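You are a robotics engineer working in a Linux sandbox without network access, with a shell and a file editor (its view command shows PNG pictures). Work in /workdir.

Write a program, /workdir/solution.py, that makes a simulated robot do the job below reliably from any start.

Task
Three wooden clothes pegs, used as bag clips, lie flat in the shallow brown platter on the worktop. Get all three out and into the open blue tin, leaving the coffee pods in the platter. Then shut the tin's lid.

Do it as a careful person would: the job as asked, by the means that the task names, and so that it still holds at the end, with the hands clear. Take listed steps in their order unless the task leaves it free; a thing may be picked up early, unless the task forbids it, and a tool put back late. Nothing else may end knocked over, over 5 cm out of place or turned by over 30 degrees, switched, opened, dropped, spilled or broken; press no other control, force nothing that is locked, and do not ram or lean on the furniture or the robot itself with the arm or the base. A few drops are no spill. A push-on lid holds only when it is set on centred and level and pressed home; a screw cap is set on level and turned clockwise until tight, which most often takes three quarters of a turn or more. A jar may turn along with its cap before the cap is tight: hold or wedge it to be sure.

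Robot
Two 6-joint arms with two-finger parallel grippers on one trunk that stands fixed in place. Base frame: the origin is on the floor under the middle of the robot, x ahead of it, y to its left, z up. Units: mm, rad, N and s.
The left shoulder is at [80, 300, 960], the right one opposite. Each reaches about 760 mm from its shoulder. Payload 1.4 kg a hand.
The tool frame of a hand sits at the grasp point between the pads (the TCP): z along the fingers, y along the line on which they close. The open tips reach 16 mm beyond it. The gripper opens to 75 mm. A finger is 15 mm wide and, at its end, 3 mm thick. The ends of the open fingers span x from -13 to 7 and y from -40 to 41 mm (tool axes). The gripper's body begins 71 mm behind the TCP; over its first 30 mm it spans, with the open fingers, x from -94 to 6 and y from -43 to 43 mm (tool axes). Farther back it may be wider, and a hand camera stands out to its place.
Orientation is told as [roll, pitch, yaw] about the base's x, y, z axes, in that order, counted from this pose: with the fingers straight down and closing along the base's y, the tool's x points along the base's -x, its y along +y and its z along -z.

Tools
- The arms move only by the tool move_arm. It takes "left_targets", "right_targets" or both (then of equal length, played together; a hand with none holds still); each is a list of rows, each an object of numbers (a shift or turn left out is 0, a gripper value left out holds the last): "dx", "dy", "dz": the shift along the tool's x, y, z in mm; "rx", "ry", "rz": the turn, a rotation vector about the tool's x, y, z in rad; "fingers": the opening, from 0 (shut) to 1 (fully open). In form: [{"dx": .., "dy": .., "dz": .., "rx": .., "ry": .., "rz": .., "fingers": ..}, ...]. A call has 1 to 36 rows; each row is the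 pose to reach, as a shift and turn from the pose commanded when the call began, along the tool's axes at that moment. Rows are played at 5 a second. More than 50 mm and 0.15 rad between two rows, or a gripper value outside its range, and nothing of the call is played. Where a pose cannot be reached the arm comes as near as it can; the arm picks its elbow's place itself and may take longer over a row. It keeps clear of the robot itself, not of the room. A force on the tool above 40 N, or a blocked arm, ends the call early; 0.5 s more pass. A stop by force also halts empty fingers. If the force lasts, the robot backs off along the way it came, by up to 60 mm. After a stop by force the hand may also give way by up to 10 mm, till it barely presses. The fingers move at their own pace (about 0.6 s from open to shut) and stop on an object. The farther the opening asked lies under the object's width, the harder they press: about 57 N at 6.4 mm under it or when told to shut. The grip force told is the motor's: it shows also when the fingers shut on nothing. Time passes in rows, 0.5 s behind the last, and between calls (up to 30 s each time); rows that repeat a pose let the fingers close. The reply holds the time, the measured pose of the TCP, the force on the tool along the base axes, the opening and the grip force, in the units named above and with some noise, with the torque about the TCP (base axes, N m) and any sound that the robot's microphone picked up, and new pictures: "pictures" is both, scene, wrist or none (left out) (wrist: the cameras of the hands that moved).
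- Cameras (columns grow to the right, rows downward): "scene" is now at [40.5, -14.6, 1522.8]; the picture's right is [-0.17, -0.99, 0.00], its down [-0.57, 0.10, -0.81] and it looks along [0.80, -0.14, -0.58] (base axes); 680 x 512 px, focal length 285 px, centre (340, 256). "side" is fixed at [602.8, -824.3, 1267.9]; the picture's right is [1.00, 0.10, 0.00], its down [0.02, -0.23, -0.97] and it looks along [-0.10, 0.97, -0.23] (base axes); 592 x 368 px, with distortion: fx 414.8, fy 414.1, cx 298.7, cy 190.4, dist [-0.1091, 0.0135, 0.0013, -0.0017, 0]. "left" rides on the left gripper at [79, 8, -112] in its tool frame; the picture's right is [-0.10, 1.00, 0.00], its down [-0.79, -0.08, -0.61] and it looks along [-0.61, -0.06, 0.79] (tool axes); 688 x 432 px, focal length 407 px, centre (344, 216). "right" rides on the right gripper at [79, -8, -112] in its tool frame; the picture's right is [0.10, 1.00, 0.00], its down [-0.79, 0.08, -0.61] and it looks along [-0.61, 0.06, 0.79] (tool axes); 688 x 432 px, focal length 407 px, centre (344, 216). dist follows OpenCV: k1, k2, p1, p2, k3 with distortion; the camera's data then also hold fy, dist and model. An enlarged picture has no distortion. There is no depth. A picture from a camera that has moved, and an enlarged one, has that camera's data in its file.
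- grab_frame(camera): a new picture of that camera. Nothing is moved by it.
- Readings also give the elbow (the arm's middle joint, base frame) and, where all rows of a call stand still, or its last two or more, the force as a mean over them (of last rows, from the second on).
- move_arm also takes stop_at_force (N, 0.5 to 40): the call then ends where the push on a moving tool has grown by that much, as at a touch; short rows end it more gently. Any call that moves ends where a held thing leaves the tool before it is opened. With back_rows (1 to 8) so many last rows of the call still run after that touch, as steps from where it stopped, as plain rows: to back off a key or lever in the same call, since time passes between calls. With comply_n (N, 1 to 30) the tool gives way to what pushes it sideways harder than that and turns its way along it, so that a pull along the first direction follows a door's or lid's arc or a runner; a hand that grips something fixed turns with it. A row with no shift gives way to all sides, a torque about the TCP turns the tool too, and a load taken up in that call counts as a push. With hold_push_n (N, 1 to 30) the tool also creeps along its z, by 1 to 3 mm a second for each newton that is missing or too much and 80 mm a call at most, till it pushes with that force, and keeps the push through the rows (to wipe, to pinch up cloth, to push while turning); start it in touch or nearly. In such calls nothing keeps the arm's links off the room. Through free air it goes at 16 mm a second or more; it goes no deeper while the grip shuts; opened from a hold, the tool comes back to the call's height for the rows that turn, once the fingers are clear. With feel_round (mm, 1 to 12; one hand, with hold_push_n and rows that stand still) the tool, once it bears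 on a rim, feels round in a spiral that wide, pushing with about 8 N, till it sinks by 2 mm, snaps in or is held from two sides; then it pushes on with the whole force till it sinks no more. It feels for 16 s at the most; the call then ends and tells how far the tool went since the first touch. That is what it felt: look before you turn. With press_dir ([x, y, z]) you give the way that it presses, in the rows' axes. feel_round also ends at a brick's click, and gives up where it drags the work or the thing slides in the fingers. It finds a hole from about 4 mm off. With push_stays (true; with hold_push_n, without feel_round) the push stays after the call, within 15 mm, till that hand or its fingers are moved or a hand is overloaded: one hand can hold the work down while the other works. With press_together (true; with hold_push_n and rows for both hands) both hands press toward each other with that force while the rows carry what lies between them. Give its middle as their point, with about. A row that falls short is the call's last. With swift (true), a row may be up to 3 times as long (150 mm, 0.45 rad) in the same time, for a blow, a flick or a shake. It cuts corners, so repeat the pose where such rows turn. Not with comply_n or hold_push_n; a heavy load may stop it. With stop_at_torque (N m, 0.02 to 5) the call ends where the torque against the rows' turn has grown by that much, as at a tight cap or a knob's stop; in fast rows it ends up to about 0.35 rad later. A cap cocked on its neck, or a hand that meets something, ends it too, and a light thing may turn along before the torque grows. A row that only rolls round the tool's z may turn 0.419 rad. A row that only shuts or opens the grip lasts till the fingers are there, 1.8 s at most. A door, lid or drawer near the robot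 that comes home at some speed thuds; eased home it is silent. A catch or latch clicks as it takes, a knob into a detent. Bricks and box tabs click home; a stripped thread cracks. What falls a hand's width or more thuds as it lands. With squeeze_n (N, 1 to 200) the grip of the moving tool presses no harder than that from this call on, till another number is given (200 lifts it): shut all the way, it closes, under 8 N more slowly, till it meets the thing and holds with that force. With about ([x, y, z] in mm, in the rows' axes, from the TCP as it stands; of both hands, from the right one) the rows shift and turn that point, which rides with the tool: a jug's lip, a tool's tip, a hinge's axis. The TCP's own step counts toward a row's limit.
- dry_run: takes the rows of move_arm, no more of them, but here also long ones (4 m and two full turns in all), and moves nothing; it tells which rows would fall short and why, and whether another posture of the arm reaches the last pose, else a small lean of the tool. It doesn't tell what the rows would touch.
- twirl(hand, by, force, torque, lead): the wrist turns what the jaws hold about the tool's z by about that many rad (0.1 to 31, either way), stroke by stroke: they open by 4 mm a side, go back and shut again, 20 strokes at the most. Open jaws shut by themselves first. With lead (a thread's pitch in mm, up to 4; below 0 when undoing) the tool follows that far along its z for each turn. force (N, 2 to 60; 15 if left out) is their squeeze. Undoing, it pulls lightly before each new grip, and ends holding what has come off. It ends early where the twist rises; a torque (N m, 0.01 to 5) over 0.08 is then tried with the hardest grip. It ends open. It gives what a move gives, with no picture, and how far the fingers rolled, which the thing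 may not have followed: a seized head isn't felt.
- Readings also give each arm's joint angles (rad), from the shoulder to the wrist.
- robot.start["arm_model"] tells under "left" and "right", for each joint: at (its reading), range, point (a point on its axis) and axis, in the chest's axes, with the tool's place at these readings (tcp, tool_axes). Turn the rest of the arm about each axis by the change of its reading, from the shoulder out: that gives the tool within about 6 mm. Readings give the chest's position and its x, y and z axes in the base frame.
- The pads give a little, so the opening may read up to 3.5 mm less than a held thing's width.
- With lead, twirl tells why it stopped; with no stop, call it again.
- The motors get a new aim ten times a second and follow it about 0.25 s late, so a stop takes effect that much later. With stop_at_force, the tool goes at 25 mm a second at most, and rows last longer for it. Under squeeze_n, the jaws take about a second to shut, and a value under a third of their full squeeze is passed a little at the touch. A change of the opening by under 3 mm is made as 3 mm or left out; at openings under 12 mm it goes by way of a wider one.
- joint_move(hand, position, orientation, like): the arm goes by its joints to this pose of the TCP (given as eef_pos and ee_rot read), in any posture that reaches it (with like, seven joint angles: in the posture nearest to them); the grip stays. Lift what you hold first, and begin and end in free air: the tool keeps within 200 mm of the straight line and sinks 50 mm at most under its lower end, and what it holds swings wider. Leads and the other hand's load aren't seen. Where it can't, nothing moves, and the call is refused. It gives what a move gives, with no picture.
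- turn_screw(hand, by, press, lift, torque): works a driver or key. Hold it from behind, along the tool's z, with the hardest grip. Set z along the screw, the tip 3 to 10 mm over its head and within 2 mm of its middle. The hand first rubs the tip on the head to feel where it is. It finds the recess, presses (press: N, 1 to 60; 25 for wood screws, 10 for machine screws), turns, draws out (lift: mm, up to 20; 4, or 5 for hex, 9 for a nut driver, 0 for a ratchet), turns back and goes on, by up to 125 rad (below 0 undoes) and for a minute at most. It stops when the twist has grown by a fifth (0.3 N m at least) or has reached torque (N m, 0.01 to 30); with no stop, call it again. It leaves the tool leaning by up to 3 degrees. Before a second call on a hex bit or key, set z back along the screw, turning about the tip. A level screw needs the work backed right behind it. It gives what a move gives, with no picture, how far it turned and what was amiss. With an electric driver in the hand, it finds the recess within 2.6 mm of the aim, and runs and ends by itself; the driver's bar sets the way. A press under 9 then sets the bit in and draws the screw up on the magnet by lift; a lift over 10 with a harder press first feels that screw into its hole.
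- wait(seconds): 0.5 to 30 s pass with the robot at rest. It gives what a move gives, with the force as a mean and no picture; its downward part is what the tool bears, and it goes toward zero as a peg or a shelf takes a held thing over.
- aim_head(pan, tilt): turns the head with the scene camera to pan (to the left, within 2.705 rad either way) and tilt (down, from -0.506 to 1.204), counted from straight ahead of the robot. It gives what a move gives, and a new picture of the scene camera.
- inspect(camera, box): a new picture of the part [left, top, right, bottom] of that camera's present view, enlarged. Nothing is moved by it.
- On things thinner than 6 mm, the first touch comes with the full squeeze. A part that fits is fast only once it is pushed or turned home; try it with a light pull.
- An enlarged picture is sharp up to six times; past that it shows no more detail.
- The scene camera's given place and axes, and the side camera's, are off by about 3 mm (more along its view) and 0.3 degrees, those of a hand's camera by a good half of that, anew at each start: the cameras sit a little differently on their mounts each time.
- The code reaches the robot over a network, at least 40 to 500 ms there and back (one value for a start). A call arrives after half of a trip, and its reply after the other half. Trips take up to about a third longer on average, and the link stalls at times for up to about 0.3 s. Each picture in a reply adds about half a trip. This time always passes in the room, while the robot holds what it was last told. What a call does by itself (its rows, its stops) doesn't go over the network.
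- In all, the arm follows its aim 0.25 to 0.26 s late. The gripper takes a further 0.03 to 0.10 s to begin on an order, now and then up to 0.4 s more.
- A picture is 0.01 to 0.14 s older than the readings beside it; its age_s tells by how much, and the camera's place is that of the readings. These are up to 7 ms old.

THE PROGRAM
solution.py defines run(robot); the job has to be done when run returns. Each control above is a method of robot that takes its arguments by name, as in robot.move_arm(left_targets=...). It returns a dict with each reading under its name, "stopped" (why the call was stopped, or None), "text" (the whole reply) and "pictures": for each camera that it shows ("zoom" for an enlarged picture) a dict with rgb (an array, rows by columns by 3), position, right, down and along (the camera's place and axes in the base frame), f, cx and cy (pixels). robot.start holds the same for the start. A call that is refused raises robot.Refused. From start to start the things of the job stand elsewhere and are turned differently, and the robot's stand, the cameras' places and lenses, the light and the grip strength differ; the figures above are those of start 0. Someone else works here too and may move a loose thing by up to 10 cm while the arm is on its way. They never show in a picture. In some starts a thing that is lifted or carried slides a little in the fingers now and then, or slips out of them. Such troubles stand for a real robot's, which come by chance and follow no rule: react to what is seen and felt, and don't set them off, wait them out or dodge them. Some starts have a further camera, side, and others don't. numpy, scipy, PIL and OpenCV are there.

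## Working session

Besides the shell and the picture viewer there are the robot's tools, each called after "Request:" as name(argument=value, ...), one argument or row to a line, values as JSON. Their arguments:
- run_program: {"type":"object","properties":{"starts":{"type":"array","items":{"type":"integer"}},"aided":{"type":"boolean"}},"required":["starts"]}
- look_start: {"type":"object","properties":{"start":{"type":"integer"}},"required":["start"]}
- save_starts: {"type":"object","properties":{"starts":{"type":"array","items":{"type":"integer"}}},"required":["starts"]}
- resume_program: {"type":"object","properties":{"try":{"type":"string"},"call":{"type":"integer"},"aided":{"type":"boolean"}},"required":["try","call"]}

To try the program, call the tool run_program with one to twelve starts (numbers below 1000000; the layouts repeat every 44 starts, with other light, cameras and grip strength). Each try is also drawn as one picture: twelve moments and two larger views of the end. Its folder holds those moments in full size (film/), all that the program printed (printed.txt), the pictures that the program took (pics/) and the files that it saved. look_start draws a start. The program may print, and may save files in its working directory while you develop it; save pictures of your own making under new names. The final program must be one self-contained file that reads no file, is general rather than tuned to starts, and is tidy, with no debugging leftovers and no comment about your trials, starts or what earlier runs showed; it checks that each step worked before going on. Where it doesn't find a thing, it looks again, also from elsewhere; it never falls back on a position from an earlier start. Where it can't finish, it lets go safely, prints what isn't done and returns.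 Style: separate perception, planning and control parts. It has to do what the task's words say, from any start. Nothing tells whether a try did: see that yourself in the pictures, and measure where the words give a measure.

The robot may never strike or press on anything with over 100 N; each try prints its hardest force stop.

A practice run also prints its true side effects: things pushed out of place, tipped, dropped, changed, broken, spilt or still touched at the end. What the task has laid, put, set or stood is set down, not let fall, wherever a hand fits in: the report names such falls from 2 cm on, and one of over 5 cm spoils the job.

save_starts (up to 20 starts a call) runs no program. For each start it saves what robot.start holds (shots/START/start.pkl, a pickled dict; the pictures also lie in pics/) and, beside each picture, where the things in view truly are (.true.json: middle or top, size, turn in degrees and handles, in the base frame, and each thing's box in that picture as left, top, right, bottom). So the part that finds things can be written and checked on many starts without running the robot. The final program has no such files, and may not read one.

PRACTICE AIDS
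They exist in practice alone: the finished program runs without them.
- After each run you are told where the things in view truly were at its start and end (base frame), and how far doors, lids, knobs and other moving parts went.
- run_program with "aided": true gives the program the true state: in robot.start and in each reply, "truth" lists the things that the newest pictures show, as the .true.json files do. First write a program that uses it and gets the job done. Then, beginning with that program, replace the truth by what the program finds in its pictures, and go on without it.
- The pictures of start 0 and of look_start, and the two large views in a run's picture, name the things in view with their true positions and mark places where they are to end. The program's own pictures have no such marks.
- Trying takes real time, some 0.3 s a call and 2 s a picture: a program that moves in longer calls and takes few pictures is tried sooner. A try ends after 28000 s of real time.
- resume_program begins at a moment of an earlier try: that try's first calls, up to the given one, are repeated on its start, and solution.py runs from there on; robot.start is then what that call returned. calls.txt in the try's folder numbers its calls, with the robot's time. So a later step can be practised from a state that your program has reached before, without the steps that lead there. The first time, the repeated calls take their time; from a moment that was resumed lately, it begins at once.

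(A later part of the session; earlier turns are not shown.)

Request:
run_program(
  starts=[164,165,166,167,169,170,171,172,173,174,175,176],
)

```text
start 164: the program ran to its end; ended at 492 s after 342 calls; force stops 0; side effects: none; picture: runs/043_start164/film.png
truly, at the start (base frame, mm): clothes peg middle [605.0, 95.0, 891.0], turned 0.0 degrees; soda tin middle [438.0, 172.0, 937.0], turned -75.0 degrees; clothes peg middle [602.0, 55.0, 891.0], turned 0.0 degrees; clothes peg middle [634.0, 2.0, 891.0], turned 8.0 degrees; soda tin lid middle [497.0, 188.0, 1040.0], turned to 105.0 degrees (shut 0.0, open 105.0); sink left door middle [425.0, -278.0, 494.0], turned to 0.0 degrees (shut 0.0, open 105.0); cutlery drawer middle [600.0, 62.0, 728.0], slid to 0.0 (shut 0.0, open 368.0); coffee pod middle [671.0, 100.0, 897.0], turned 0.0 degrees; platter middle [660.0, 70.0, 899.0], turned 0.0 degrees; baking cupboard door middle [425.0, 412.0, 494.0], turned to 0.0 degrees (shut 0.0, open 105.0)
truly, at the end (base frame, mm): clothes peg middle [449.0, 174.0, 889.0], turned -71.0 degrees; soda tin middle [438.0, 171.0, 937.0], turned -75.0 degrees; clothes peg middle [462.0, 186.0, 890.0], turned -74.0 degrees; clothes peg middle [433.0, 176.0, 890.0], turned -74.0 degrees; soda tin lid middle [436.0, 170.0, 1000.0], turned to -0.0 degrees (shut 0.0, open 105.0); coffee maker switch middle [646.0, 460.0, 898.0], turned to -10.0 degrees (shut -10.0, open 10.0)
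truly, parts that move: soda tin lid turns from 0 (shut) to 105 (open) degrees: 105 at the start, -0 to 105 on the way, -0 at the end; sink left door turns from 0 (shut) to 105 (open) degrees: 0 at the start, 0 to 0 on the way, 0 at the end; cutlery drawer slides from 0 (shut) to 368 (open) mm: 0 at the start, 0 to 0 on the way, 0 at the end; baking cupboard door turns from 0 (shut) to 105 (open) degrees: 0 at the start, 0 to 0 on the way, 0 at the end; coffee maker switch turns from -10 (shut) to 10 (open) degrees: -10 at the start, -10 to -10 on the way, -10 at the end; pod machine lid turns from 0 (shut) to 100 (open) degrees: -0 at the start, -0 to -0 on the way, -0 at the end; kettle lid turns from 0 (shut) to 82 (open) degrees: -0 at the start, -0 to -0 on the way, -0 at the end; pod coffee machine cup key slides from 0 (shut) to 3 (open) mm: -0 at the start, -0 to -0 on the way, -0 at the end
The pegs are in the tin and its lid is shut.

start 165: the program ran to its end; ended at 460 s after 411 calls; force stops 0; side effects: none; picture: runs/043_start165/film.png
truly, at the start (base frame, mm): clothes peg middle [555.0, 45.0, 891.0], turned 0.0 degrees; soda tin middle [396.0, 164.0, 937.0], turned 7.0 degrees; clothes peg middle [552.0, 5.0, 891.0], turned 0.0 degrees; clothes peg middle [584.0, -48.0, 891.0], turned 8.0 degrees; soda tin lid middle [388.0, 224.0, 1040.0], turned to 105.0 degrees (shut 0.0, open 105.0); sink left door middle [375.0, -328.0, 494.0], turned to 0.0 degrees (shut 0.0, open 105.0); baking cupboard door middle [375.0, 362.0, 494.0], turned to 0.0 degrees (shut 0.0, open 105.0); coffee pod middle [621.0, 50.0, 897.0], turned 0.0 degrees; coffee jug middle [651.0, 462.0, 1010.0], turned 150.0 degrees; cutlery drawer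 middle [550.0, 12.0, 728.0], slid to 0.0 (shut 0.0, open 368.0); wooden board middle [710.0, -215.0, 887.0], turned -3.0 degrees; platter middle [610.0, 20.0, 899.0], turned 0.0 degrees; coffee pod middle [667.0, 50.0, 897.0], turned 0.0 degrees
truly, at the end (base frame, mm): clothes peg middle [401.0, 170.0, 909.0], turned 7.0 degrees; soda tin middle [396.0, 164.0, 937.0], turned 7.0 degrees; clothes peg middle [390.0, 169.0, 899.0], turned 5.0 degrees; clothes peg middle [396.0, 165.0, 889.0], turned 11.0 degrees; soda tin lid middle [396.0, 162.0, 1000.0], turned to -0.0 degrees (shut 0.0, open 105.0); coffee maker switch middle [596.0, 410.0, 898.0], turned to -10.0 degrees (shut -10.0, open 10.0); coffee jug middle [651.0, 462.0, 1010.0], turned 150.0 degrees
truly, parts that move: soda tin lid turns from 0 (shut) to 105 (open) degrees: 105 at the start, -0 to 105 on the way, -0 at the end; sink left door turns from 0 (shut) to 105 (open) degrees: 0 at the start, 0 to 0 on the way, 0 at the end; baking cupboard door turns from 0 (shut) to 105 (open) degrees: 0 at the start, 0 to 0 on the way, 0 at the end; cutlery drawer slides from 0 (shut) to 368 (open) mm: 0 at the start, 0 to 0 on the way, 0 at the end; coffee maker switch turns from -10 (shut) to 10 (open) degrees: -10 at the start, -10 to -10 on the way, -10 at the end; pod machine lid turns from 0 (shut) to 100 (open) degrees: -0 at the start, -0 to -0 on the way, -0 at the end; kettle lid turns from 0 (shut) to 82 (open) degrees: -0 at the start, -0 to -0 on the way, -0 at the end; pod coffee machine cup key slides from 0 (shut) to 3 (open) mm: -0 at the start, -0 to -0 on the way, -0 at the end
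Setback: the fingers did not get the peg
The pegs are in the tin and its lid is shut.

start 166: the program ran to its end; ended at 326 s after 342 calls; force stops 0; side effects: none; picture: runs/043_start166/film.png
truly, at the start (base frame, mm): clothes peg middle [555.0, -55.0, 891.0], turned 0.0 degrees; soda tin middle [393.0, 146.0, 937.0], turned -93.0 degrees; clothes peg middle [552.0, -95.0, 891.0], turned 0.0 degrees; clothes peg middle [584.0, -148.0, 891.0], turned 8.0 degrees; soda tin lid middle [454.0, 143.0, 1040.0], turned to 105.0 degrees (shut 0.0, open 105.0); coffee maker switch middle [596.0, 310.0, 898.0], turned to -10.0 degrees (shut -10.0, open 10.0); cutlery drawer middle [550.0, -88.0, 728.0], slid to 0.0 (shut 0.0, open 368.0); platter middle [610.0, -80.0, 899.0], turned 0.0 degrees; coffee jug middle [651.0, 362.0, 1010.0], turned 150.0 degrees; coffee pad middle [650.0, 500.0, 899.0], turned 0.0 degrees; coffee pod middle [650.0, -100.0, 897.0], turned 0.0 degrees; baking cupboard door middle [375.0, 262.0, 494.0], turned to 0.0 degrees (shut 0.0, open 105.0); coffee pod middle [621.0, -50.0, 897.0], turned 0.0 degrees; wooden board middle [710.0, -315.0, 887.0], turned -3.0 degrees; sink left door middle [375.0, -428.0, 494.0], turned to 0.0 degrees (shut 0.0, open 105.0); coffee pod middle [667.0, -50.0, 897.0], turned 0.0 degrees
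truly, at the end (base frame, mm): clothes peg middle [391.0, 155.0, 890.0], turned -114.0 degrees; soda tin middle [393.0, 146.0, 937.0], turned -93.0 degrees; clothes peg middle [427.0, 142.0, 890.0], turned 87.0 degrees; clothes peg middle [405.0, 139.0, 890.0], turned 68.0 degrees; soda tin lid middle [392.0, 146.0, 1000.0], turned to -0.0 degrees (shut 0.0, open 105.0); coffee maker switch middle [596.0, 310.0, 898.0], turned to -10.0 degrees (shut -10.0, open 10.0); coffee jug middle [651.0, 362.0, 1010.0], turned 150.0 degrees; coffee pad middle [650.0, 500.0, 899.0], turned 0.0 degrees
truly, parts that move: soda tin lid turns from 0 (shut) to 105 (open) degrees: 105 at the start, -0 to 105 on the way, -0 at the end; coffee maker switch turns from -10 (shut) to 10 (open) degrees: -10 at the start, -10 to -10 on the way, -10 at the end; cutlery drawer slides from 0 (shut) to 368 (open) mm: 0 at the start, 0 to 0 on the way, 0 at the end; baking cupboard door turns from 0 (shut) to 105 (open) degrees: 0 at the start, 0 to 0 on the way, 0 at the end; sink left door turns from 0 (shut) to 105 (open) degrees: 0 at the start, 0 to 0 on the way, 0 at the end; pod machine lid turns from 0 (shut) to 100 (open) degrees: -0 at the start, -0 to -0 on the way, -0 at the end; pod coffee machine cup key slides from 0 (shut) to 3 (open) mm: -0 at the start, -0 to -0 on the way, -0 at the end; kettle lid turns from 0 (shut) to 82 (open) degrees: -0 at the start, -0 to -0 on the way, -0 at the end
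The pegs are in the tin and its lid is shut.

start 167: the program ran to its end; ended at 367 s after 311 calls; force stops 0; side effects: none; picture: runs/043_start167/film.png
truly, at the start (base frame, mm): clothes peg middle [605.0, -5.0, 891.0], turned 0.0 degrees; soda tin middle [435.0, 154.0, 937.0], turned -90.0 degrees; clothes peg middle [602.0, -45.0, 891.0], turned 0.0 degrees; clothes peg middle [634.0, -98.0, 891.0], turned 8.0 degrees; soda tin lid middle [496.0, 153.0, 1040.0], turned to 105.0 degrees (shut 0.0, open 105.0); baking cupboard door middle [425.0, 312.0, 494.0], turned to 0.0 degrees (shut 0.0, open 105.0); sink left door middle [425.0, -378.0, 494.0], turned to 0.0 degrees (shut 0.0, open 105.0); cutlery drawer middle [600.0, -38.0, 728.0], slid to 0.0 (shut 0.0, open 368.0); coffee jug middle [701.0, 412.0, 1010.0], turned 150.0 degrees; platter middle [660.0, -30.0, 899.0], turned 0.0 degrees
truly, at the end (base frame, mm): clothes peg middle [454.0, 156.0, 899.0], turned 97.0 degrees; soda tin middle [436.0, 153.0, 937.0], turned -90.0 degrees; clothes peg middle [450.0, 147.0, 889.0], turned 75.0 degrees; clothes peg middle [422.0, 154.0, 889.0], turned 101.0 degrees; soda tin lid middle [434.0, 153.0, 1000.0], turned to -0.0 degrees (shut 0.0, open 105.0); coffee maker switch middle [646.0, 360.0, 898.0], turned to -10.0 degrees (shut -10.0, open 10.0)
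truly, parts that move: soda tin lid turns from 0 (shut) to 105 (open) degrees: 105 at the start, -0 to 105 on the way, -0 at the end; baking cupboard door turns from 0 (shut) to 105 (open) degrees: 0 at the start, 0 to 0 on the way, 0 at the end; sink left door turns from 0 (shut) to 105 (open) degrees: 0 at the start, 0 to 0 on the way, 0 at the end; cutlery drawer slides from 0 (shut) to 368 (open) mm: 0 at the start, 0 to 0 on the way, 0 at the end; coffee maker switch turns from -10 (shut) to 10 (open) degrees: -10 at the start, -10 to -10 on the way, -10 at the end; pod machine lid turns from 0 (shut) to 100 (open) degrees: -0 at the start, -0 to -0 on the way, -0 at the end; kettle lid turns from 0 (shut) to 82 (open) degrees: -0 at the start, -0 to -0 on the way, -0 at the end
The pegs are in the tin and its lid is shut.

start 169: the program ran to its end; ended at 374 s after 355 calls; force stops 0; side effects: none; picture: runs/043_start169/film.png
truly, at the start (base frame, mm): clothes peg middle [605.0, -5.0, 891.0], turned 0.0 degrees; soda tin middle [483.0, 206.0, 937.0], turned -66.0 degrees; clothes peg middle [602.0, -45.0, 891.0], turned 0.0 degrees; clothes peg middle [634.0, -98.0, 891.0], turned 8.0 degrees; soda tin lid middle [539.0, 230.0, 1040.0], turned to 105.0 degrees (shut 0.0, open 105.0); coffee maker switch middle [646.0, 360.0, 898.0], turned to -10.0 degrees (shut -10.0, open 10.0); baking cupboard door middle [425.0, 312.0, 494.0], turned to 0.0 degrees (shut 0.0, open 105.0); sink left door middle [425.0, -378.0, 494.0], turned to 0.0 degrees (shut 0.0, open 105.0); cutlery drawer middle [600.0, -38.0, 728.0], slid to 0.0 (shut 0.0, open 368.0); coffee jug middle [701.0, 412.0, 1010.0], turned 150.0 degrees; platter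 middle [660.0, -30.0, 899.0], turned 0.0 degrees
truly, at the end (base frame, mm): clothes peg middle [510.0, 216.0, 889.0], turned -65.0 degrees; soda tin middle [483.0, 206.0, 937.0], turned -66.0 degrees; clothes peg middle [491.0, 217.0, 889.0], turned -63.0 degrees; clothes peg middle [498.0, 213.0, 899.0], turned -63.0 degrees; soda tin lid middle [482.0, 205.0, 1000.0], turned to -0.0 degrees (shut 0.0, open 105.0); coffee maker switch middle [646.0, 360.0, 898.0], turned to -10.0 degrees (shut -10.0, open 10.0)
truly, parts that move: soda tin lid turns from 0 (shut) to 105 (open) degrees: 105 at the start, -0 to 105 on the way, -0 at the end; coffee maker switch turns from -10 (shut) to 10 (open) degrees: -10 at the start, -10 to -10 on the way, -10 at the end; baking cupboard door turns from 0 (shut) to 105 (open) degrees: 0 at the start, 0 to 0 on the way, 0 at the end; sink left door turns from 0 (shut) to 105 (open) degrees: 0 at the start, 0 to 0 on the way, 0 at the end; cutlery drawer slides from 0 (shut) to 368 (open) mm: 0 at the start, 0 to 0 on the way, 0 at the end; pod machine lid turns from 0 (shut) to 100 (open) degrees: -0 at the start, -0 to -0 on the way, -0 at the end; pod coffee machine cup key slides from 0 (shut) to 3 (open) mm: -0 at the start, -0 to -0 on the way, -0 at the end; kettle lid turns from 0 (shut) to 82 (open) degrees: -0 at the start, -0 to -0 on the way, -0 at the end
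Setback: the fingers did not get the peg
The pegs are in the tin and its lid is shut.

start 170: the program ran to its end; ended at 437 s after 322 calls; force stops 0; side effects: soda tin was pushed out of place; picture: runs/043_start170/film.png
truly, at the start (base frame, mm): clothes peg middle [605.0, -55.0, 891.0], turned 0.0 degrees; soda tin middle [490.0, 163.0, 937.0], turned -51.0 degrees; clothes peg middle [602.0, -95.0, 891.0], turned 0.0 degrees; clothes peg middle [634.0, -148.0, 891.0], turned 8.0 degrees; soda tin lid middle [538.0, 201.0, 1040.0], turned to 105.0 degrees (shut 0.0, open 105.0); coffee maker switch middle [646.0, 310.0, 898.0], turned to -10.0 degrees (shut -10.0, open 10.0); cutlery drawer middle [600.0, -88.0, 728.0], slid to 0.0 (shut 0.0, open 368.0); baking cupboard door middle [425.0, 262.0, 494.0], turned to 0.0 degrees (shut 0.0, open 105.0); platter middle [660.0, -80.0, 899.0], turned 0.0 degrees; coffee jug middle [701.0, 362.0, 1010.0], turned 150.0 degrees; sink left door middle [425.0, -428.0, 494.0], turned to 0.0 degrees (shut 0.0, open 105.0); coffee pad middle [700.0, 500.0, 899.0], turned 0.0 degrees; coffee pod middle [700.0, -100.0, 897.0], turned 0.0 degrees; coffee pod middle [671.0, -50.0, 897.0], turned 0.0 degrees
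truly, at the end (base frame, mm): clothes peg middle [555.0, 112.0, 890.0], turned -43.0 degrees; soda tin middle [559.0, 107.0, 937.0], turned -33.0 degrees; clothes peg middle [566.0, 132.0, 889.0], turned -45.0 degrees; clothes peg middle [562.0, 102.0, 902.0], turned 50.0 degrees; soda tin lid middle [558.0, 106.0, 1000.0], turned to -0.0 degrees (shut 0.0, open 105.0); coffee maker switch middle [646.0, 310.0, 898.0], turned to -10.0 degrees (shut -10.0, open 10.0)
truly, parts that move: soda tin lid turns from 0 (shut) to 105 (open) degrees: 105 at the start, -0 to 105 on the way, -0 at the end; coffee maker switch turns from -10 (shut) to 10 (open) degrees: -10 at the start, -10 to -10 on the way, -10 at the end; cutlery drawer slides from 0 (shut) to 368 (open) mm: 0 at the start, 0 to 0 on the way, 0 at the end; baking cupboard door turns from 0 (shut) to 105 (open) degrees: 0 at the start, 0 to 0 on the way, 0 at the end; sink left door turns from 0 (shut) to 105 (open) degrees: 0 at the start, 0 to 0 on the way, 0 at the end; pod machine lid turns from 0 (shut) to 100 (open) degrees: -0 at the start, -0 to -0 on the way, -0 at the end; pod coffee machine cup key slides from 0 (shut) to 3 (open) mm: -0 at the start, -0 to -0 on the way, -0 at the end; kettle lid turns from 0 (shut) to 82 (open) degrees: -0 at the start, -0 to -0 on the way, -0 at the end
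Setback: the tin has been moved
Setback: the tin has been moved
The pegs are in the tin and its lid is shut.

start 171: the program ran to its end; ended at 510 s after 466 calls; force stops 0; side effects: none; picture: runs/043_start171/film.png
truly, at the start (base frame, mm): clothes peg middle [705.0, 195.0, 891.0], turned 0.0 degrees; soda tin middle [529.0, 152.0, 937.0], turned 66.0 degrees; clothes peg middle [702.0, 155.0, 891.0], turned 0.0 degrees; clothes peg middle [734.0, 102.0, 891.0], turned 8.0 degrees; soda tin lid middle [474.0, 177.0, 1040.0], turned to 105.0 degrees (shut 0.0, open 105.0); cutlery drawer middle [700.0, 162.0, 728.0], slid to 0.0 (shut 0.0, open 368.0); platter middle [760.0, 170.0, 899.0], turned 0.0 degrees; coffee pod middle [771.0, 200.0, 897.0], turned 0.0 degrees; sink left door middle [525.0, -178.0, 494.0], turned to 0.0 degrees (shut 0.0, open 105.0); coffee pod middle [800.0, 150.0, 897.0], turned 0.0 degrees; coffee pod middle [817.0, 200.0, 897.0], turned 0.0 degrees
truly, at the end (base frame, mm): clothes peg middle [527.0, 158.0, 890.0], turned -107.0 degrees; soda tin middle [528.0, 149.0, 937.0], turned 68.0 degrees; clothes peg middle [524.0, 151.0, 901.0], turned 66.0 degrees; clothes peg middle [553.0, 140.0, 890.0], turned 68.0 degrees; soda tin lid middle [529.0, 149.0, 1000.0], turned to -0.0 degrees (shut 0.0, open 105.0)
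truly, parts that move: soda tin lid turns from 0 (shut) to 105 (open) degrees: 105 at the start, -0 to 105 on the way, -0 at the end; cutlery drawer slides from 0 (shut) to 368 (open) mm: 0 at the start, 0 to 0 on the way, 0 at the end; sink left door turns from 0 (shut) to 105 (open) degrees: 0 at the start, 0 to 0 on the way, 0 at the end; coffee maker switch turns from -10 (shut) to 10 (open) degrees: -10 at the start, -10 to -10 on the way, -10 at the end; pod machine lid turns from 0 (shut) to 100 (open) degrees: -0 at the start, -0 to -0 on the way, -0 at the end; pod coffee machine cup key slides from 0 (shut) to 3 (open) mm: -0 at the start, -0 to -0 on the way, -0 at the end; kettle lid turns from 0 (shut) to 82 (open) degrees: -0 at the start, -0 to -0 on the way, -0 at the end
The pegs are in the tin and its lid is shut.

start 172: the program ran to its end; ended at 393 s after 342 calls; force stops 0; side effects: none; picture: runs/043_start172/film.png
truly, at the start (base frame, mm): clothes peg middle [605.0, -5.0, 891.0], turned 0.0 degrees; soda tin middle [461.0, 197.0, 937.0], turned 72.0 degrees; clothes peg middle [602.0, -45.0, 891.0], turned 0.0 degrees; clothes peg middle [634.0, -98.0, 891.0], turned 8.0 degrees; soda tin lid middle [403.0, 215.0, 1040.0], turned to 105.0 degrees (shut 0.0, open 105.0); coffee maker switch middle [646.0, 360.0, 898.0], turned to -10.0 degrees (shut -10.0, open 10.0); sink left door middle [425.0, -378.0, 494.0], turned to 0.0 degrees (shut 0.0, open 105.0); baking cupboard door middle [425.0, 312.0, 494.0], turned to 0.0 degrees (shut 0.0, open 105.0); cutlery drawer middle [600.0, -38.0, 728.0], slid to 0.0 (shut 0.0, open 368.0); coffee jug middle [701.0, 412.0, 1010.0], turned 150.0 degrees; coffee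 pad middle [700.0, 550.0, 899.0], turned 0.0 degrees; platter middle [660.0, -30.0, 899.0], turned 0.0 degrees
truly, at the end (base frame, mm): clothes peg middle [491.0, 180.0, 890.0], turned 76.0 degrees; soda tin middle [463.0, 195.0, 937.0], turned 75.0 degrees; clothes peg middle [461.0, 202.0, 889.0], turned -106.0 degrees; clothes peg middle [472.0, 188.0, 889.0], turned 70.0 degrees; soda tin lid middle [464.0, 194.0, 1000.0], turned to -0.0 degrees (shut 0.0, open 105.0); coffee maker switch middle [646.0, 360.0, 898.0], turned to -10.0 degrees (shut -10.0, open 10.0)
truly, parts that move: soda tin lid turns from 0 (shut) to 105 (open) degrees: 105 at the start, -0 to 105 on the way, -0 at the end; coffee maker switch turns from -10 (shut) to 10 (open) degrees: -10 at the start, -10 to -10 on the way, -10 at the end; sink left door turns from 0 (shut) to 105 (open) degrees: 0 at the start, 0 to 0 on the way, 0 at the end; baking cupboard door turns from 0 (shut) to 105 (open) degrees: 0 at the start, 0 to 0 on the way, 0 at the end; cutlery drawer slides from 0 (shut) to 368 (open) mm: 0 at the start, 0 to 0 on the way, 0 at the end; pod machine lid turns from 0 (shut) to 100 (open) degrees: -0 at the start, -0 to -0 on the way, -0 at the end; pod coffee machine cup key slides from 0 (shut) to 3 (open) mm: -0 at the start, -0 to -0 on the way, -0 at the end; kettle lid turns from 0 (shut) to 82 (open) degrees: -0 at the start, -0 to -0 on the way, -0 at the end
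The pegs are in the tin and its lid is shut.

start 173: the program ran to its end; ended at 398 s after 364 calls; force stops 0; side effects: none; picture: runs/043_start173/film.png
truly, at the start (base frame, mm): clothes peg middle [605.0, 95.0, 891.0], turned 0.0 degrees; soda tin middle [439.0, 181.0, 937.0], turned -98.0 degrees; clothes peg middle [602.0, 55.0, 891.0], turned 0.0 degrees; clothes peg middle [634.0, 2.0, 891.0], turned 8.0 degrees; soda tin lid middle [499.0, 173.0, 1040.0], turned to 105.0 degrees (shut 0.0, open 105.0); sink left door middle [425.0, -278.0, 494.0], turned to 0.0 degrees (shut 0.0, open 105.0); cutlery drawer middle [600.0, 62.0, 728.0], slid to 0.0 (shut 0.0, open 368.0); coffee pod middle [671.0, 100.0, 897.0], turned 0.0 degrees; platter middle [660.0, 70.0, 899.0], turned 0.0 degrees; baking cupboard door middle [425.0, 412.0, 494.0], turned to 0.0 degrees (shut 0.0, open 105.0)
truly, at the end (base frame, mm): clothes peg middle [427.0, 193.0, 889.0], turned -77.0 degrees; soda tin middle [434.0, 186.0, 937.0], turned -98.0 degrees; clothes peg middle [455.0, 184.0, 899.0], turned -89.0 degrees; clothes peg middle [452.0, 178.0, 889.0], turned 78.0 degrees; soda tin lid middle [432.0, 186.0, 1000.0], turned to -0.0 degrees (shut 0.0, open 105.0); coffee maker switch middle [646.0, 460.0, 898.0], turned to -10.0 degrees (shut -10.0, open 10.0)
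truly, parts that move: soda tin lid turns from 0 (shut) to 105 (open) degrees: 105 at the start, -0 to 105 on the way, -0 at the end; sink left door turns from 0 (shut) to 105 (open) degrees: 0 at the start, 0 to 0 on the way, 0 at the end; cutlery drawer slides from 0 (shut) to 368 (open) mm: 0 at the start, 0 to 0 on the way, 0 at the end; baking cupboard door turns from 0 (shut) to 105 (open) degrees: 0 at the start, 0 to 0 on the way, 0 at the end; coffee maker switch turns from -10 (shut) to 10 (open) degrees: -10 at the start, -10 to -10 on the way, -10 at the end; pod machine lid turns from 0 (shut) to 100 (open) degrees: -0 at the start, -0 to -0 on the way, -0 at the end; kettle lid turns from 0 (shut) to 82 (open) degrees: -0 at the start, -0 to -0 on the way, -0 at the end; pod coffee machine cup key slides from 0 (shut) to 3 (open) mm: -0 at the start, -0 to -0 on the way, -0 at the end
The pegs are in the tin and its lid is shut.

start 174: the program ran to its end; ended at 345 s after 324 calls; force stops 0; side effects: none; picture: runs/043_start174/film.png
truly, at the start (base frame, mm): clothes peg middle [605.0, 45.0, 891.0], turned 0.0 degrees; soda tin middle [475.0, 225.0, 937.0], turned -179.0 degrees; clothes peg middle [602.0, 5.0, 891.0], turned 0.0 degrees; clothes peg middle [634.0, -48.0, 891.0], turned 8.0 degrees; soda tin lid middle [476.0, 164.0, 1040.0], turned to 105.0 degrees (shut 0.0, open 105.0); coffee maker switch middle [646.0, 410.0, 898.0], turned to -10.0 degrees (shut -10.0, open 10.0); sink left door middle [425.0, -328.0, 494.0], turned to 0.0 degrees (shut 0.0, open 105.0); baking cupboard door middle [425.0, 362.0, 494.0], turned to 0.0 degrees (shut 0.0, open 105.0); cutlery drawer middle [600.0, 12.0, 728.0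], slid to 0.0 (shut 0.0, open 368.0); coffee pod middle [671.0, 50.0, 897.0], turned 0.0 degrees
truly, at the end (base frame, mm): clothes peg middle [468.0, 194.0, 889.0], turned 1.0 degrees; soda tin middle [476.0, 227.0, 937.0], turned -179.0 degrees; clothes peg middle [474.0, 217.0, 889.0], turned -6.0 degrees; clothes peg middle [471.0, 237.0, 890.0], turned 1.0 degrees; soda tin lid middle [476.0, 229.0, 1000.0], turned to -0.0 degrees (shut 0.0, open 105.0); coffee maker switch middle [646.0, 410.0, 898.0], turned to -10.0 degrees (shut -10.0, open 10.0)
truly, parts that move: soda tin lid turns from 0 (shut) to 105 (open) degrees: 105 at the start, -0 to 105 on the way, -0 at the end; coffee maker switch turns from -10 (shut) to 10 (open) degrees: -10 at the start, -10 to -10 on the way, -10 at the end; sink left door turns from 0 (shut) to 105 (open) degrees: 0 at the start, 0 to 0 on the way, 0 at the end; baking cupboard door turns from 0 (shut) to 105 (open) degrees: 0 at the start, 0 to 0 on the way, 0 at the end; cutlery drawer slides from 0 (shut) to 368 (open) mm: 0 at the start, 0 to 0 on the way, 0 at the end; pod machine lid turns from 0 (shut) to 100 (open) degrees: -0 at the start, -0 to -0 on the way, -0 at the end; kettle lid turns from 0 (shut) to 82 (open) degrees: -0 at the start, -0 to -0 on the way, -0 at the end; pod coffee machine cup key slides from 0 (shut) to 3 (open) mm: -0 at the start, -0 to -0 on the way, -0 at the end
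The pegs are in the tin and its lid is shut.

start 175: the program ran to its end; ended at 382 s after 388 calls; force stops 0; side effects: none; picture: runs/043_start175/film.png
truly, at the start (base frame, mm): clothes peg middle [605.0, 45.0, 891.0], turned 0.0 degrees; soda tin middle [426.0, 251.0, 937.0], turned -44.0 degrees; clothes peg middle [602.0, 5.0, 891.0], turned 0.0 degrees; clothes peg middle [634.0, -48.0, 891.0], turned 8.0 degrees; soda tin lid middle [468.0, 295.0, 1040.0], turned to 105.0 degrees (shut 0.0, open 105.0); sink left door middle [425.0, -328.0, 494.0], turned to 0.0 degrees (shut 0.0, open 105.0); baking cupboard door middle [425.0, 362.0, 494.0], turned to 0.0 degrees (shut 0.0, open 105.0); coffee jug middle [701.0, 462.0, 1010.0], turned 150.0 degrees
truly, at the end (base frame, mm): clothes peg middle [435.0, 269.0, 890.0], turned -41.0 degrees; soda tin middle [426.0, 249.0, 937.0], turned -44.0 degrees; clothes peg middle [413.0, 246.0, 889.0], turned -35.0 degrees; clothes peg middle [434.0, 254.0, 890.0], turned -39.0 degrees; soda tin lid middle [425.0, 248.0, 1000.0], turned to -0.0 degrees (shut 0.0, open 105.0); coffee maker switch middle [646.0, 410.0, 898.0], turned to -10.0 degrees (shut -10.0, open 10.0)
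truly, parts that move: soda tin lid turns from 0 (shut) to 105 (open) degrees: 105 at the start, -0 to 105 on the way, -0 at the end; sink left door turns from 0 (shut) to 105 (open) degrees: 0 at the start, 0 to 0 on the way, 0 at the end; baking cupboard door turns from 0 (shut) to 105 (open) degrees: 0 at the start, 0 to 0 on the way, 0 at the end; coffee maker switch turns from -10 (shut) to 10 (open) degrees: -10 at the start, -10 to -10 on the way, -10 at the end; pod machine lid turns from 0 (shut) to 100 (open) degrees: -0 at the start, -0 to -0 on the way, -0 at the end; cutlery drawer slides from 0 (shut) to 368 (open) mm: 0 at the start, 0 to 0 on the way, 0 at the end; kettle lid turns from 0 (shut) to 82 (open) degrees: -0 at the start, -0 to -0 on the way, -0 at the end; pod coffee machine cup key slides from 0 (shut) to 3 (open) mm: -0 at the start, -0 to -0 on the way, -0 at the end
Setback: the fingers did not get the peg
The pegs are in the tin and its lid is shut.

start 176: the program ran to its end; ended at 408 s after 318 calls; force stops 0; side effects: none; picture: runs/043_start176/film.png
truly, at the start (base frame, mm): clothes peg middle [705.0, -105.0, 891.0], turned 0.0 degrees; soda tin middle [545.0, -63.0, 937.0], turned -90.0 degrees; clothes peg middle [702.0, -145.0, 891.0], turned 0.0 degrees; clothes peg middle [734.0, -198.0, 891.0], turned 8.0 degrees; soda tin lid middle [606.0, -63.0, 1040.0], turned to 105.0 degrees (shut 0.0, open 105.0); coffee maker switch middle [746.0, 260.0, 898.0], turned to -10.0 degrees (shut -10.0, open 10.0); cutlery drawer middle [700.0, -138.0, 728.0], slid to 0.0 (shut 0.0, open 368.0); platter middle [760.0, -130.0, 899.0], turned 0.0 degrees; baking cupboard door middle [525.0, 212.0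, 494.0], turned to 0.0 degrees (shut 0.0, open 105.0); coffee pod middle [771.0, -100.0, 897.0], turned 0.0 degrees; coffee pad middle [800.0, 450.0, 899.0], turned 0.0 degrees; coffee pod middle [800.0, -150.0, 897.0], turned 0.0 degrees; coffee jug middle [801.0, 312.0, 1010.0], turned 150.0 degrees; sink left door middle [525.0, -478.0, 494.0], turned to 0.0 degrees (shut 0.0, open 105.0)
truly, at the end (base frame, mm): clothes peg middle [533.0, -64.0, 889.0], turned 84.0 degrees; soda tin middle [543.0, -61.0, 937.0], turned -92.0 degrees; clothes peg middle [519.0, -62.0, 890.0], turned 85.0 degrees; clothes peg middle [557.0, -68.0, 889.0], turned 71.0 degrees; soda tin lid middle [542.0, -61.0, 1000.0], turned to -0.0 degrees (shut 0.0, open 105.0)
truly, parts that move: soda tin lid turns from 0 (shut) to 105 (open) degrees: 105 at the start, -0 to 105 on the way, -0 at the end; coffee maker switch turns from -10 (shut) to 10 (open) degrees: -10 at the start, -10 to -10 on the way, -10 at the end; cutlery drawer slides from 0 (shut) to 368 (open) mm: 0 at the start, 0 to 0 on the way, 0 at the end; baking cupboard door turns from 0 (shut) to 105 (open) degrees: 0 at the start, 0 to 0 on the way, 0 at the end; sink left door turns from 0 (shut) to 105 (open) degrees: 0 at the start, 0 to 0 on the way, 0 at the end; pod machine lid turns from 0 (shut) to 100 (open) degrees: -0 at the start, -0 to -0 on the way, -0 at the end; pod coffee machine cup key slides from 0 (shut) to 3 (open) mm: -0 at the start, -0 to -0 on the way, -0 at the end; kettle lid turns from 0 (shut) to 82 (open) degrees: -0 at the start, -0 to -0 on the way, -0 at the end
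The pegs are in the tin and its lid is shut.
```

```bash
cd /workdir && cat runs/043_start170/printed.txt && ls runs/043_start170 runs/043_start170/film && wc -l runs/043_start170/calls.txt && grep -v "move_arm" runs/043_start170/calls.txt | cut -c1-140 | head -120
```

```text
Setback: the tin has been moved
Setback: the tin has been moved
The pegs are in the tin and its lid is shut.
runs/043_start170:
calls.txt
film
film.png
pics
printed.txt
solution.py

runs/043_start170/film:
00_0s.png
01_30s.png
02_61s.png
03_85s.png
04_109s.png
05_135s.png
06_171s.png
07_216s.png
08_266s.png
09_316s.png
10_388s.png
11_437s.png
322 runs/043_start170/calls.txt
3 7.0 s aim_head
4 7.5 s inspect
5 8.8 s inspect
6 11.3 s grab_frame
7 11.8 s grab_frame
9 23.5 s inspect
11 25.2 s inspect
13 26.7 s inspect
14 27.2 s grab_frame
16 30.8 s inspect
18 32.4 s inspect
20 34.4 s inspect
22 39.4 s aim_head
23 39.9 s inspect
24 41.0 s inspect
26 55.8 s inspect
28 57.5 s inspect
30 59.1 s inspect
32 60.9 s inspect
34 62.6 s inspect
36 64.2 s inspect
38 65.7 s inspect
39 66.2 s grab_frame
62 100.1 s inspect
64 101.8 s inspect
66 103.5 s inspect
68 105.2 s inspect
70 106.8 s inspect
72 108.4 s inspect
73 108.8 s grab_frame
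75 112.0 s inspect
77 113.6 s inspect
102 138.7 s inspect
126 164.1 s inspect
128 165.8 s inspect
130 171.3 s aim_head
131 171.7 s inspect
132 172.9 s inspect
134 183.5 s inspect
136 185.2 s inspect
138 186.9 s inspect
140 188.5 s inspect
142 190.2 s inspect
144 191.8 s inspect
146 193.7 s grab_frame
165 223.7 s inspect
167 225.4 s inspect
169 227.1 s inspect
171 228.8 s inspect
173 230.5 s inspect
174 230.9 s grab_frame
176 234.4 s inspect
178 235.8 s inspect
198 255.5 s inspect
218 276.8 s inspect
220 278.5 s inspect
222 283.8 s aim_head
223 284.3 s inspect
224 285.4 s inspect
226 295.0 s grab_frame
228 300.0 s grab_frame
248 330.6 s inspect
250 332.3 s inspect
252 333.9 s inspect
254 335.6 s grab_frame
256 339.4 s inspect
258 341.1 s inspect
260 342.5 s inspect
266 348.3 s inspect
275 360.0 s inspect
277 366.7 s aim_head
278 367.2 s inspect
279 368.4 s inspect
280 370.2 s inspect
283 382.7 s inspect
285 384.2 s inspect
286 384.7 s grab_frame
288 388.4 s inspect
290 390.1 s inspect
292 391.8 s inspect
294 393.6 s inspect
296 395.3 s inspect
315 426.4 s inspect
317 428.2 s inspect
319 433.4 s aim_head
320 433.9 s inspect
321 434.8 s inspect
322 436.4 s inspect
```

View /workdir/runs/043_start170/film.png

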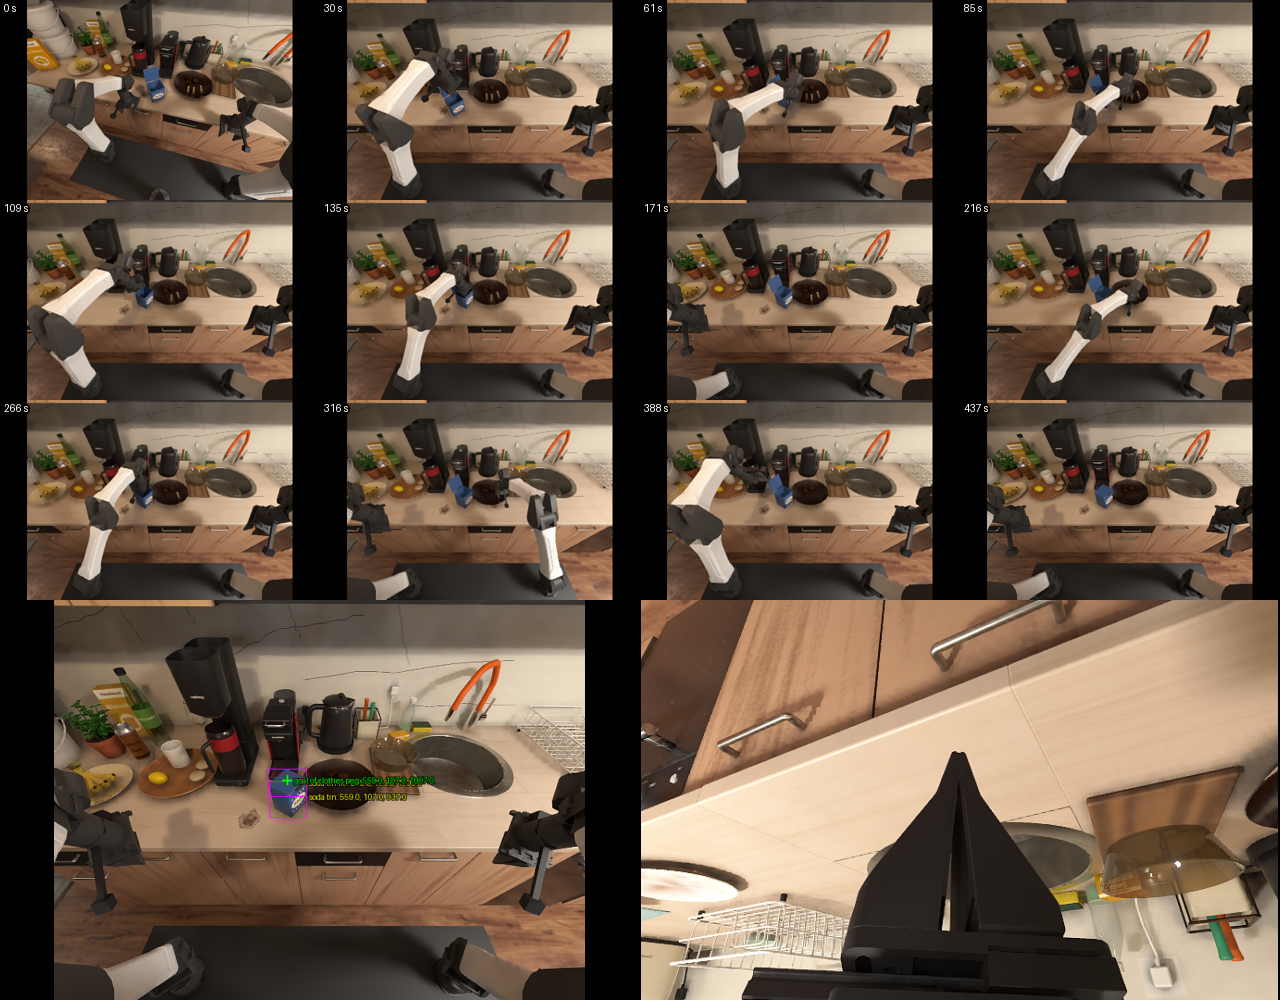

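```bash
cd /workdir && sed -n 1,26p runs/043_start170/calls.txt | cut -c1-200; ls runs/043_start170/pics | grep png | head -24; python3 - <<'EOF'
from PIL import Image, ImageDraw
import glob
fs=[f for f in sorted(glob.glob('runs/043_start170/pics/*.png')) if 4<=int(f.split('/')[-1][:3])<=25 and 'scene' not in f and 'right' not in f]
print(fs)
W,H=426,320
im=Image.new('RGB',(W*3,H*((len(fs)+2)//3)))
for i,f in enumerate(fs):
    p=Image.open(f).convert('RGB').resize((W,H)); ImageDraw.Draw(p).text((4,4),f.split('/')[-1],fill=(255,255,0)); im.paste(p,((i%3)*W,(i//3)*H))
im.save('pics/m170.png')
EOF
```

```text
1 2.7 s move_arm
2 5.6 s move_arm
3 7.0 s aim_head
4 7.5 s inspect
5 8.8 s inspect
6 11.3 s grab_frame
7 11.8 s grab_frame
8 23.2 s move_arm
9 23.5 s inspect
10 24.9 s move_arm
11 25.2 s inspect
12 26.4 s move_arm
13 26.7 s inspect
14 27.2 s grab_frame
15 30.4 s move_arm
16 30.8 s inspect
17 32.1 s move_arm
18 32.4 s inspect
19 34.0 s move_arm
20 34.4 s inspect
21 38.2 s move_arm
22 39.4 s aim_head
23 39.9 s inspect
24 41.0 s inspect
25 55.5 s move_arm
26 55.8 s inspect
000_left.png
000_right.png
000_scene.png
000_side.png
004_scene.png
005_zoom.png
006_zoom.png
007_left.png
008_right.png
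011_zoom.png
013_zoom.png
015_zoom.png
016_left.png
019_zoom.png
021_zoom.png
023_zoom.png
026_scene.png
027_zoom.png
028_zoom.png
031_zoom.png
033_zoom.png
035_zoom.png
038_zoom.png
040_zoom.png
['runs/043_start170/pics/005_zoom.png', 'runs/043_start170/pics/006_zoom.png', 'runs/043_start170/pics/007_left.png', 'runs/043_start170/pics/011_zoom.png', 'runs/043_start170/pics/013_zoom.png', 'runs/043_start170/pics/015_zoom.png', 'runs/043_start170/pics/016_left.png', 'runs/043_start170/pics/019_zoom.png', 'runs/043_start170/pics/021_zoom.png', 'runs/043_start170/pics/023_zoom.png']
```

View /workdir/pics/m170.png

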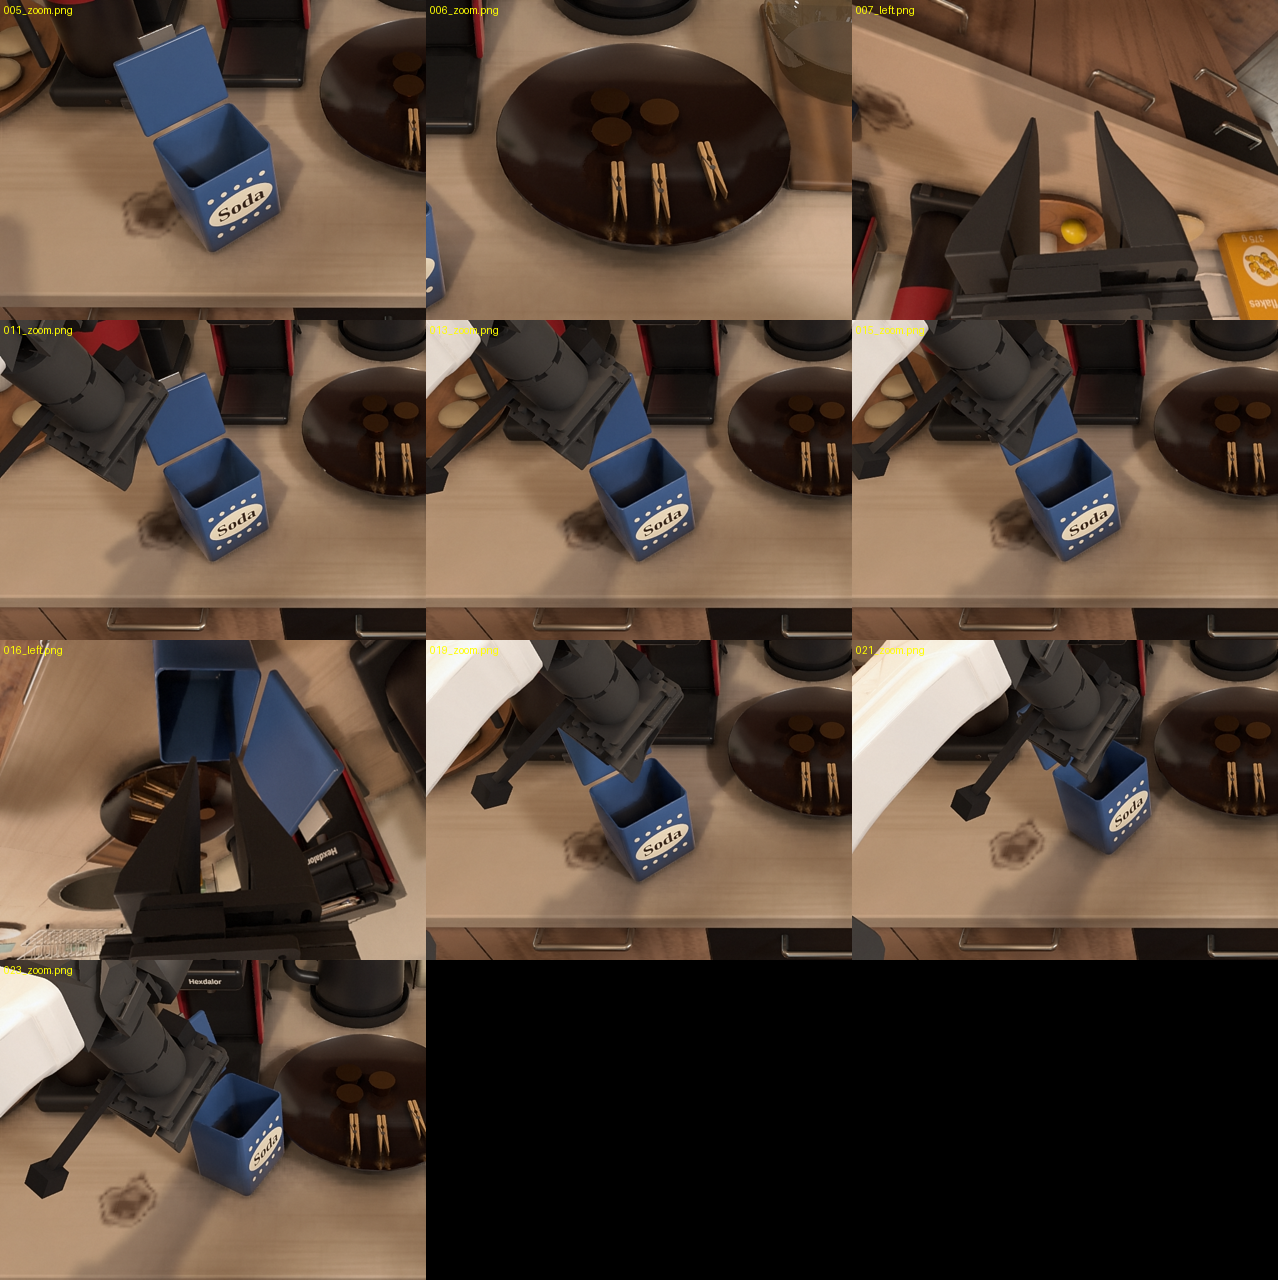

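```bash
cd /workdir && cat runs/043_start170/pics/021_zoom.json; echo; cat runs/043_start170/pics/016_left.json; echo; cat dev/common.py; python3 - <<'EOF'
from PIL import Image, ImageDraw
fs=['019_zoom','021_zoom','023_zoom','027_zoom']
im=Image.new('RGB',(1360,1024))
for i,f in enumerate(fs):
    p=Image.open(f'runs/043_start170/pics/{f}.png').convert('RGB').resize((680,512)); ImageDraw.Draw(p).text((4,4),f,fill=(255,255,0)); im.paste(p,((i%2)*680,(i//2)*512))
im.save('pics/m170b.png')
EOF
```

```text
{"position": [32.2, 0.1, 1503.9], "right": [0.0011, -1.0, 0.0], "down": [-0.7508, -0.0008, -0.6605], "along": [0.6605, 0.0007, -0.7508], "f": 888.9, "cx": 549.7, "cy": 249.6, "age_s": 0.05}
{"position": [358.4, 267.1, 1161.4], "right": [0.6955, 0.6999, 0.1629], "down": [0.2602, -0.4566, 0.8508], "along": [0.6698, -0.5492, -0.4997], "f": 407.0, "cx": 344.0, "cy": 216.0, "age_s": 0.038}
import pickle, json, glob, os, time, sys
import numpy as np
np.set_printoptions(precision=2, suppress=True, linewidth=170)
def load(*parts):
    g = sys.modules['__main__'].__dict__
    for p in parts: exec(compile(open(f'/workdir/dev/{p}.py').read(), p, 'exec'), g)
def start(s): return pickle.load(open(f'/workdir/shots/{s}/start.pkl','rb'))
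def truth(s):
    T={}
    for f in glob.glob(f'/workdir/shots/{s}/pics/*.true.json'):
        for t in json.load(open(f))['things']: T[(t['name'],tuple(t['centre']))]=t
    return [T[k] for k in sorted(T)]
def true_scene(T, edge=275):
    M = sys.modules['__main__']
    pegs=[t for t in T if t['name']=='clothes peg']
    y0=min(t['yaw'] for t in pegs); R=M.turn(2,np.radians(y0))[:2,:2]
    third=max(pegs,key=lambda t:t['yaw']); P=np.array(third['centre'][:2])+R@[26,68]
    tin=[t for t in T if t['name']=='soda tin'][0]
    return M.Scene(M.Worktop(R[:,0],P@R[:,0]-edge), M.Platter(P), M.Tin(np.array(tin['centre'][:2]),np.radians(tin['yaw']+90),np.radians(105)),
       [M.Peg(np.array(t['centre']),M.turn(2,np.radians(t['yaw']))) for t in pegs],[M.Pod(P+R@d) for d in ([11,30],[40,-20],[57,30])])
DBG={}

def log(*a): print(*a)
def pics(run):
    import cv2
    P=pickle.load(open(sorted(glob.glob(f'/workdir/runs/*{run}'))[-1]+'/pics.pkl','rb'))
    for p in P: p['rgb']=cv2.imdecode(p['rgb'],1)
    return P
def undump(d):
    M = sys.modules['__main__']
    return M.Scene(M.Worktop(*d['top']), M.Platter(d['platter']), M.Tin(*d['tin']), [M.Peg(*p) for p in d['pegs']], [M.Pod(p) for p in d['pods']])
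```

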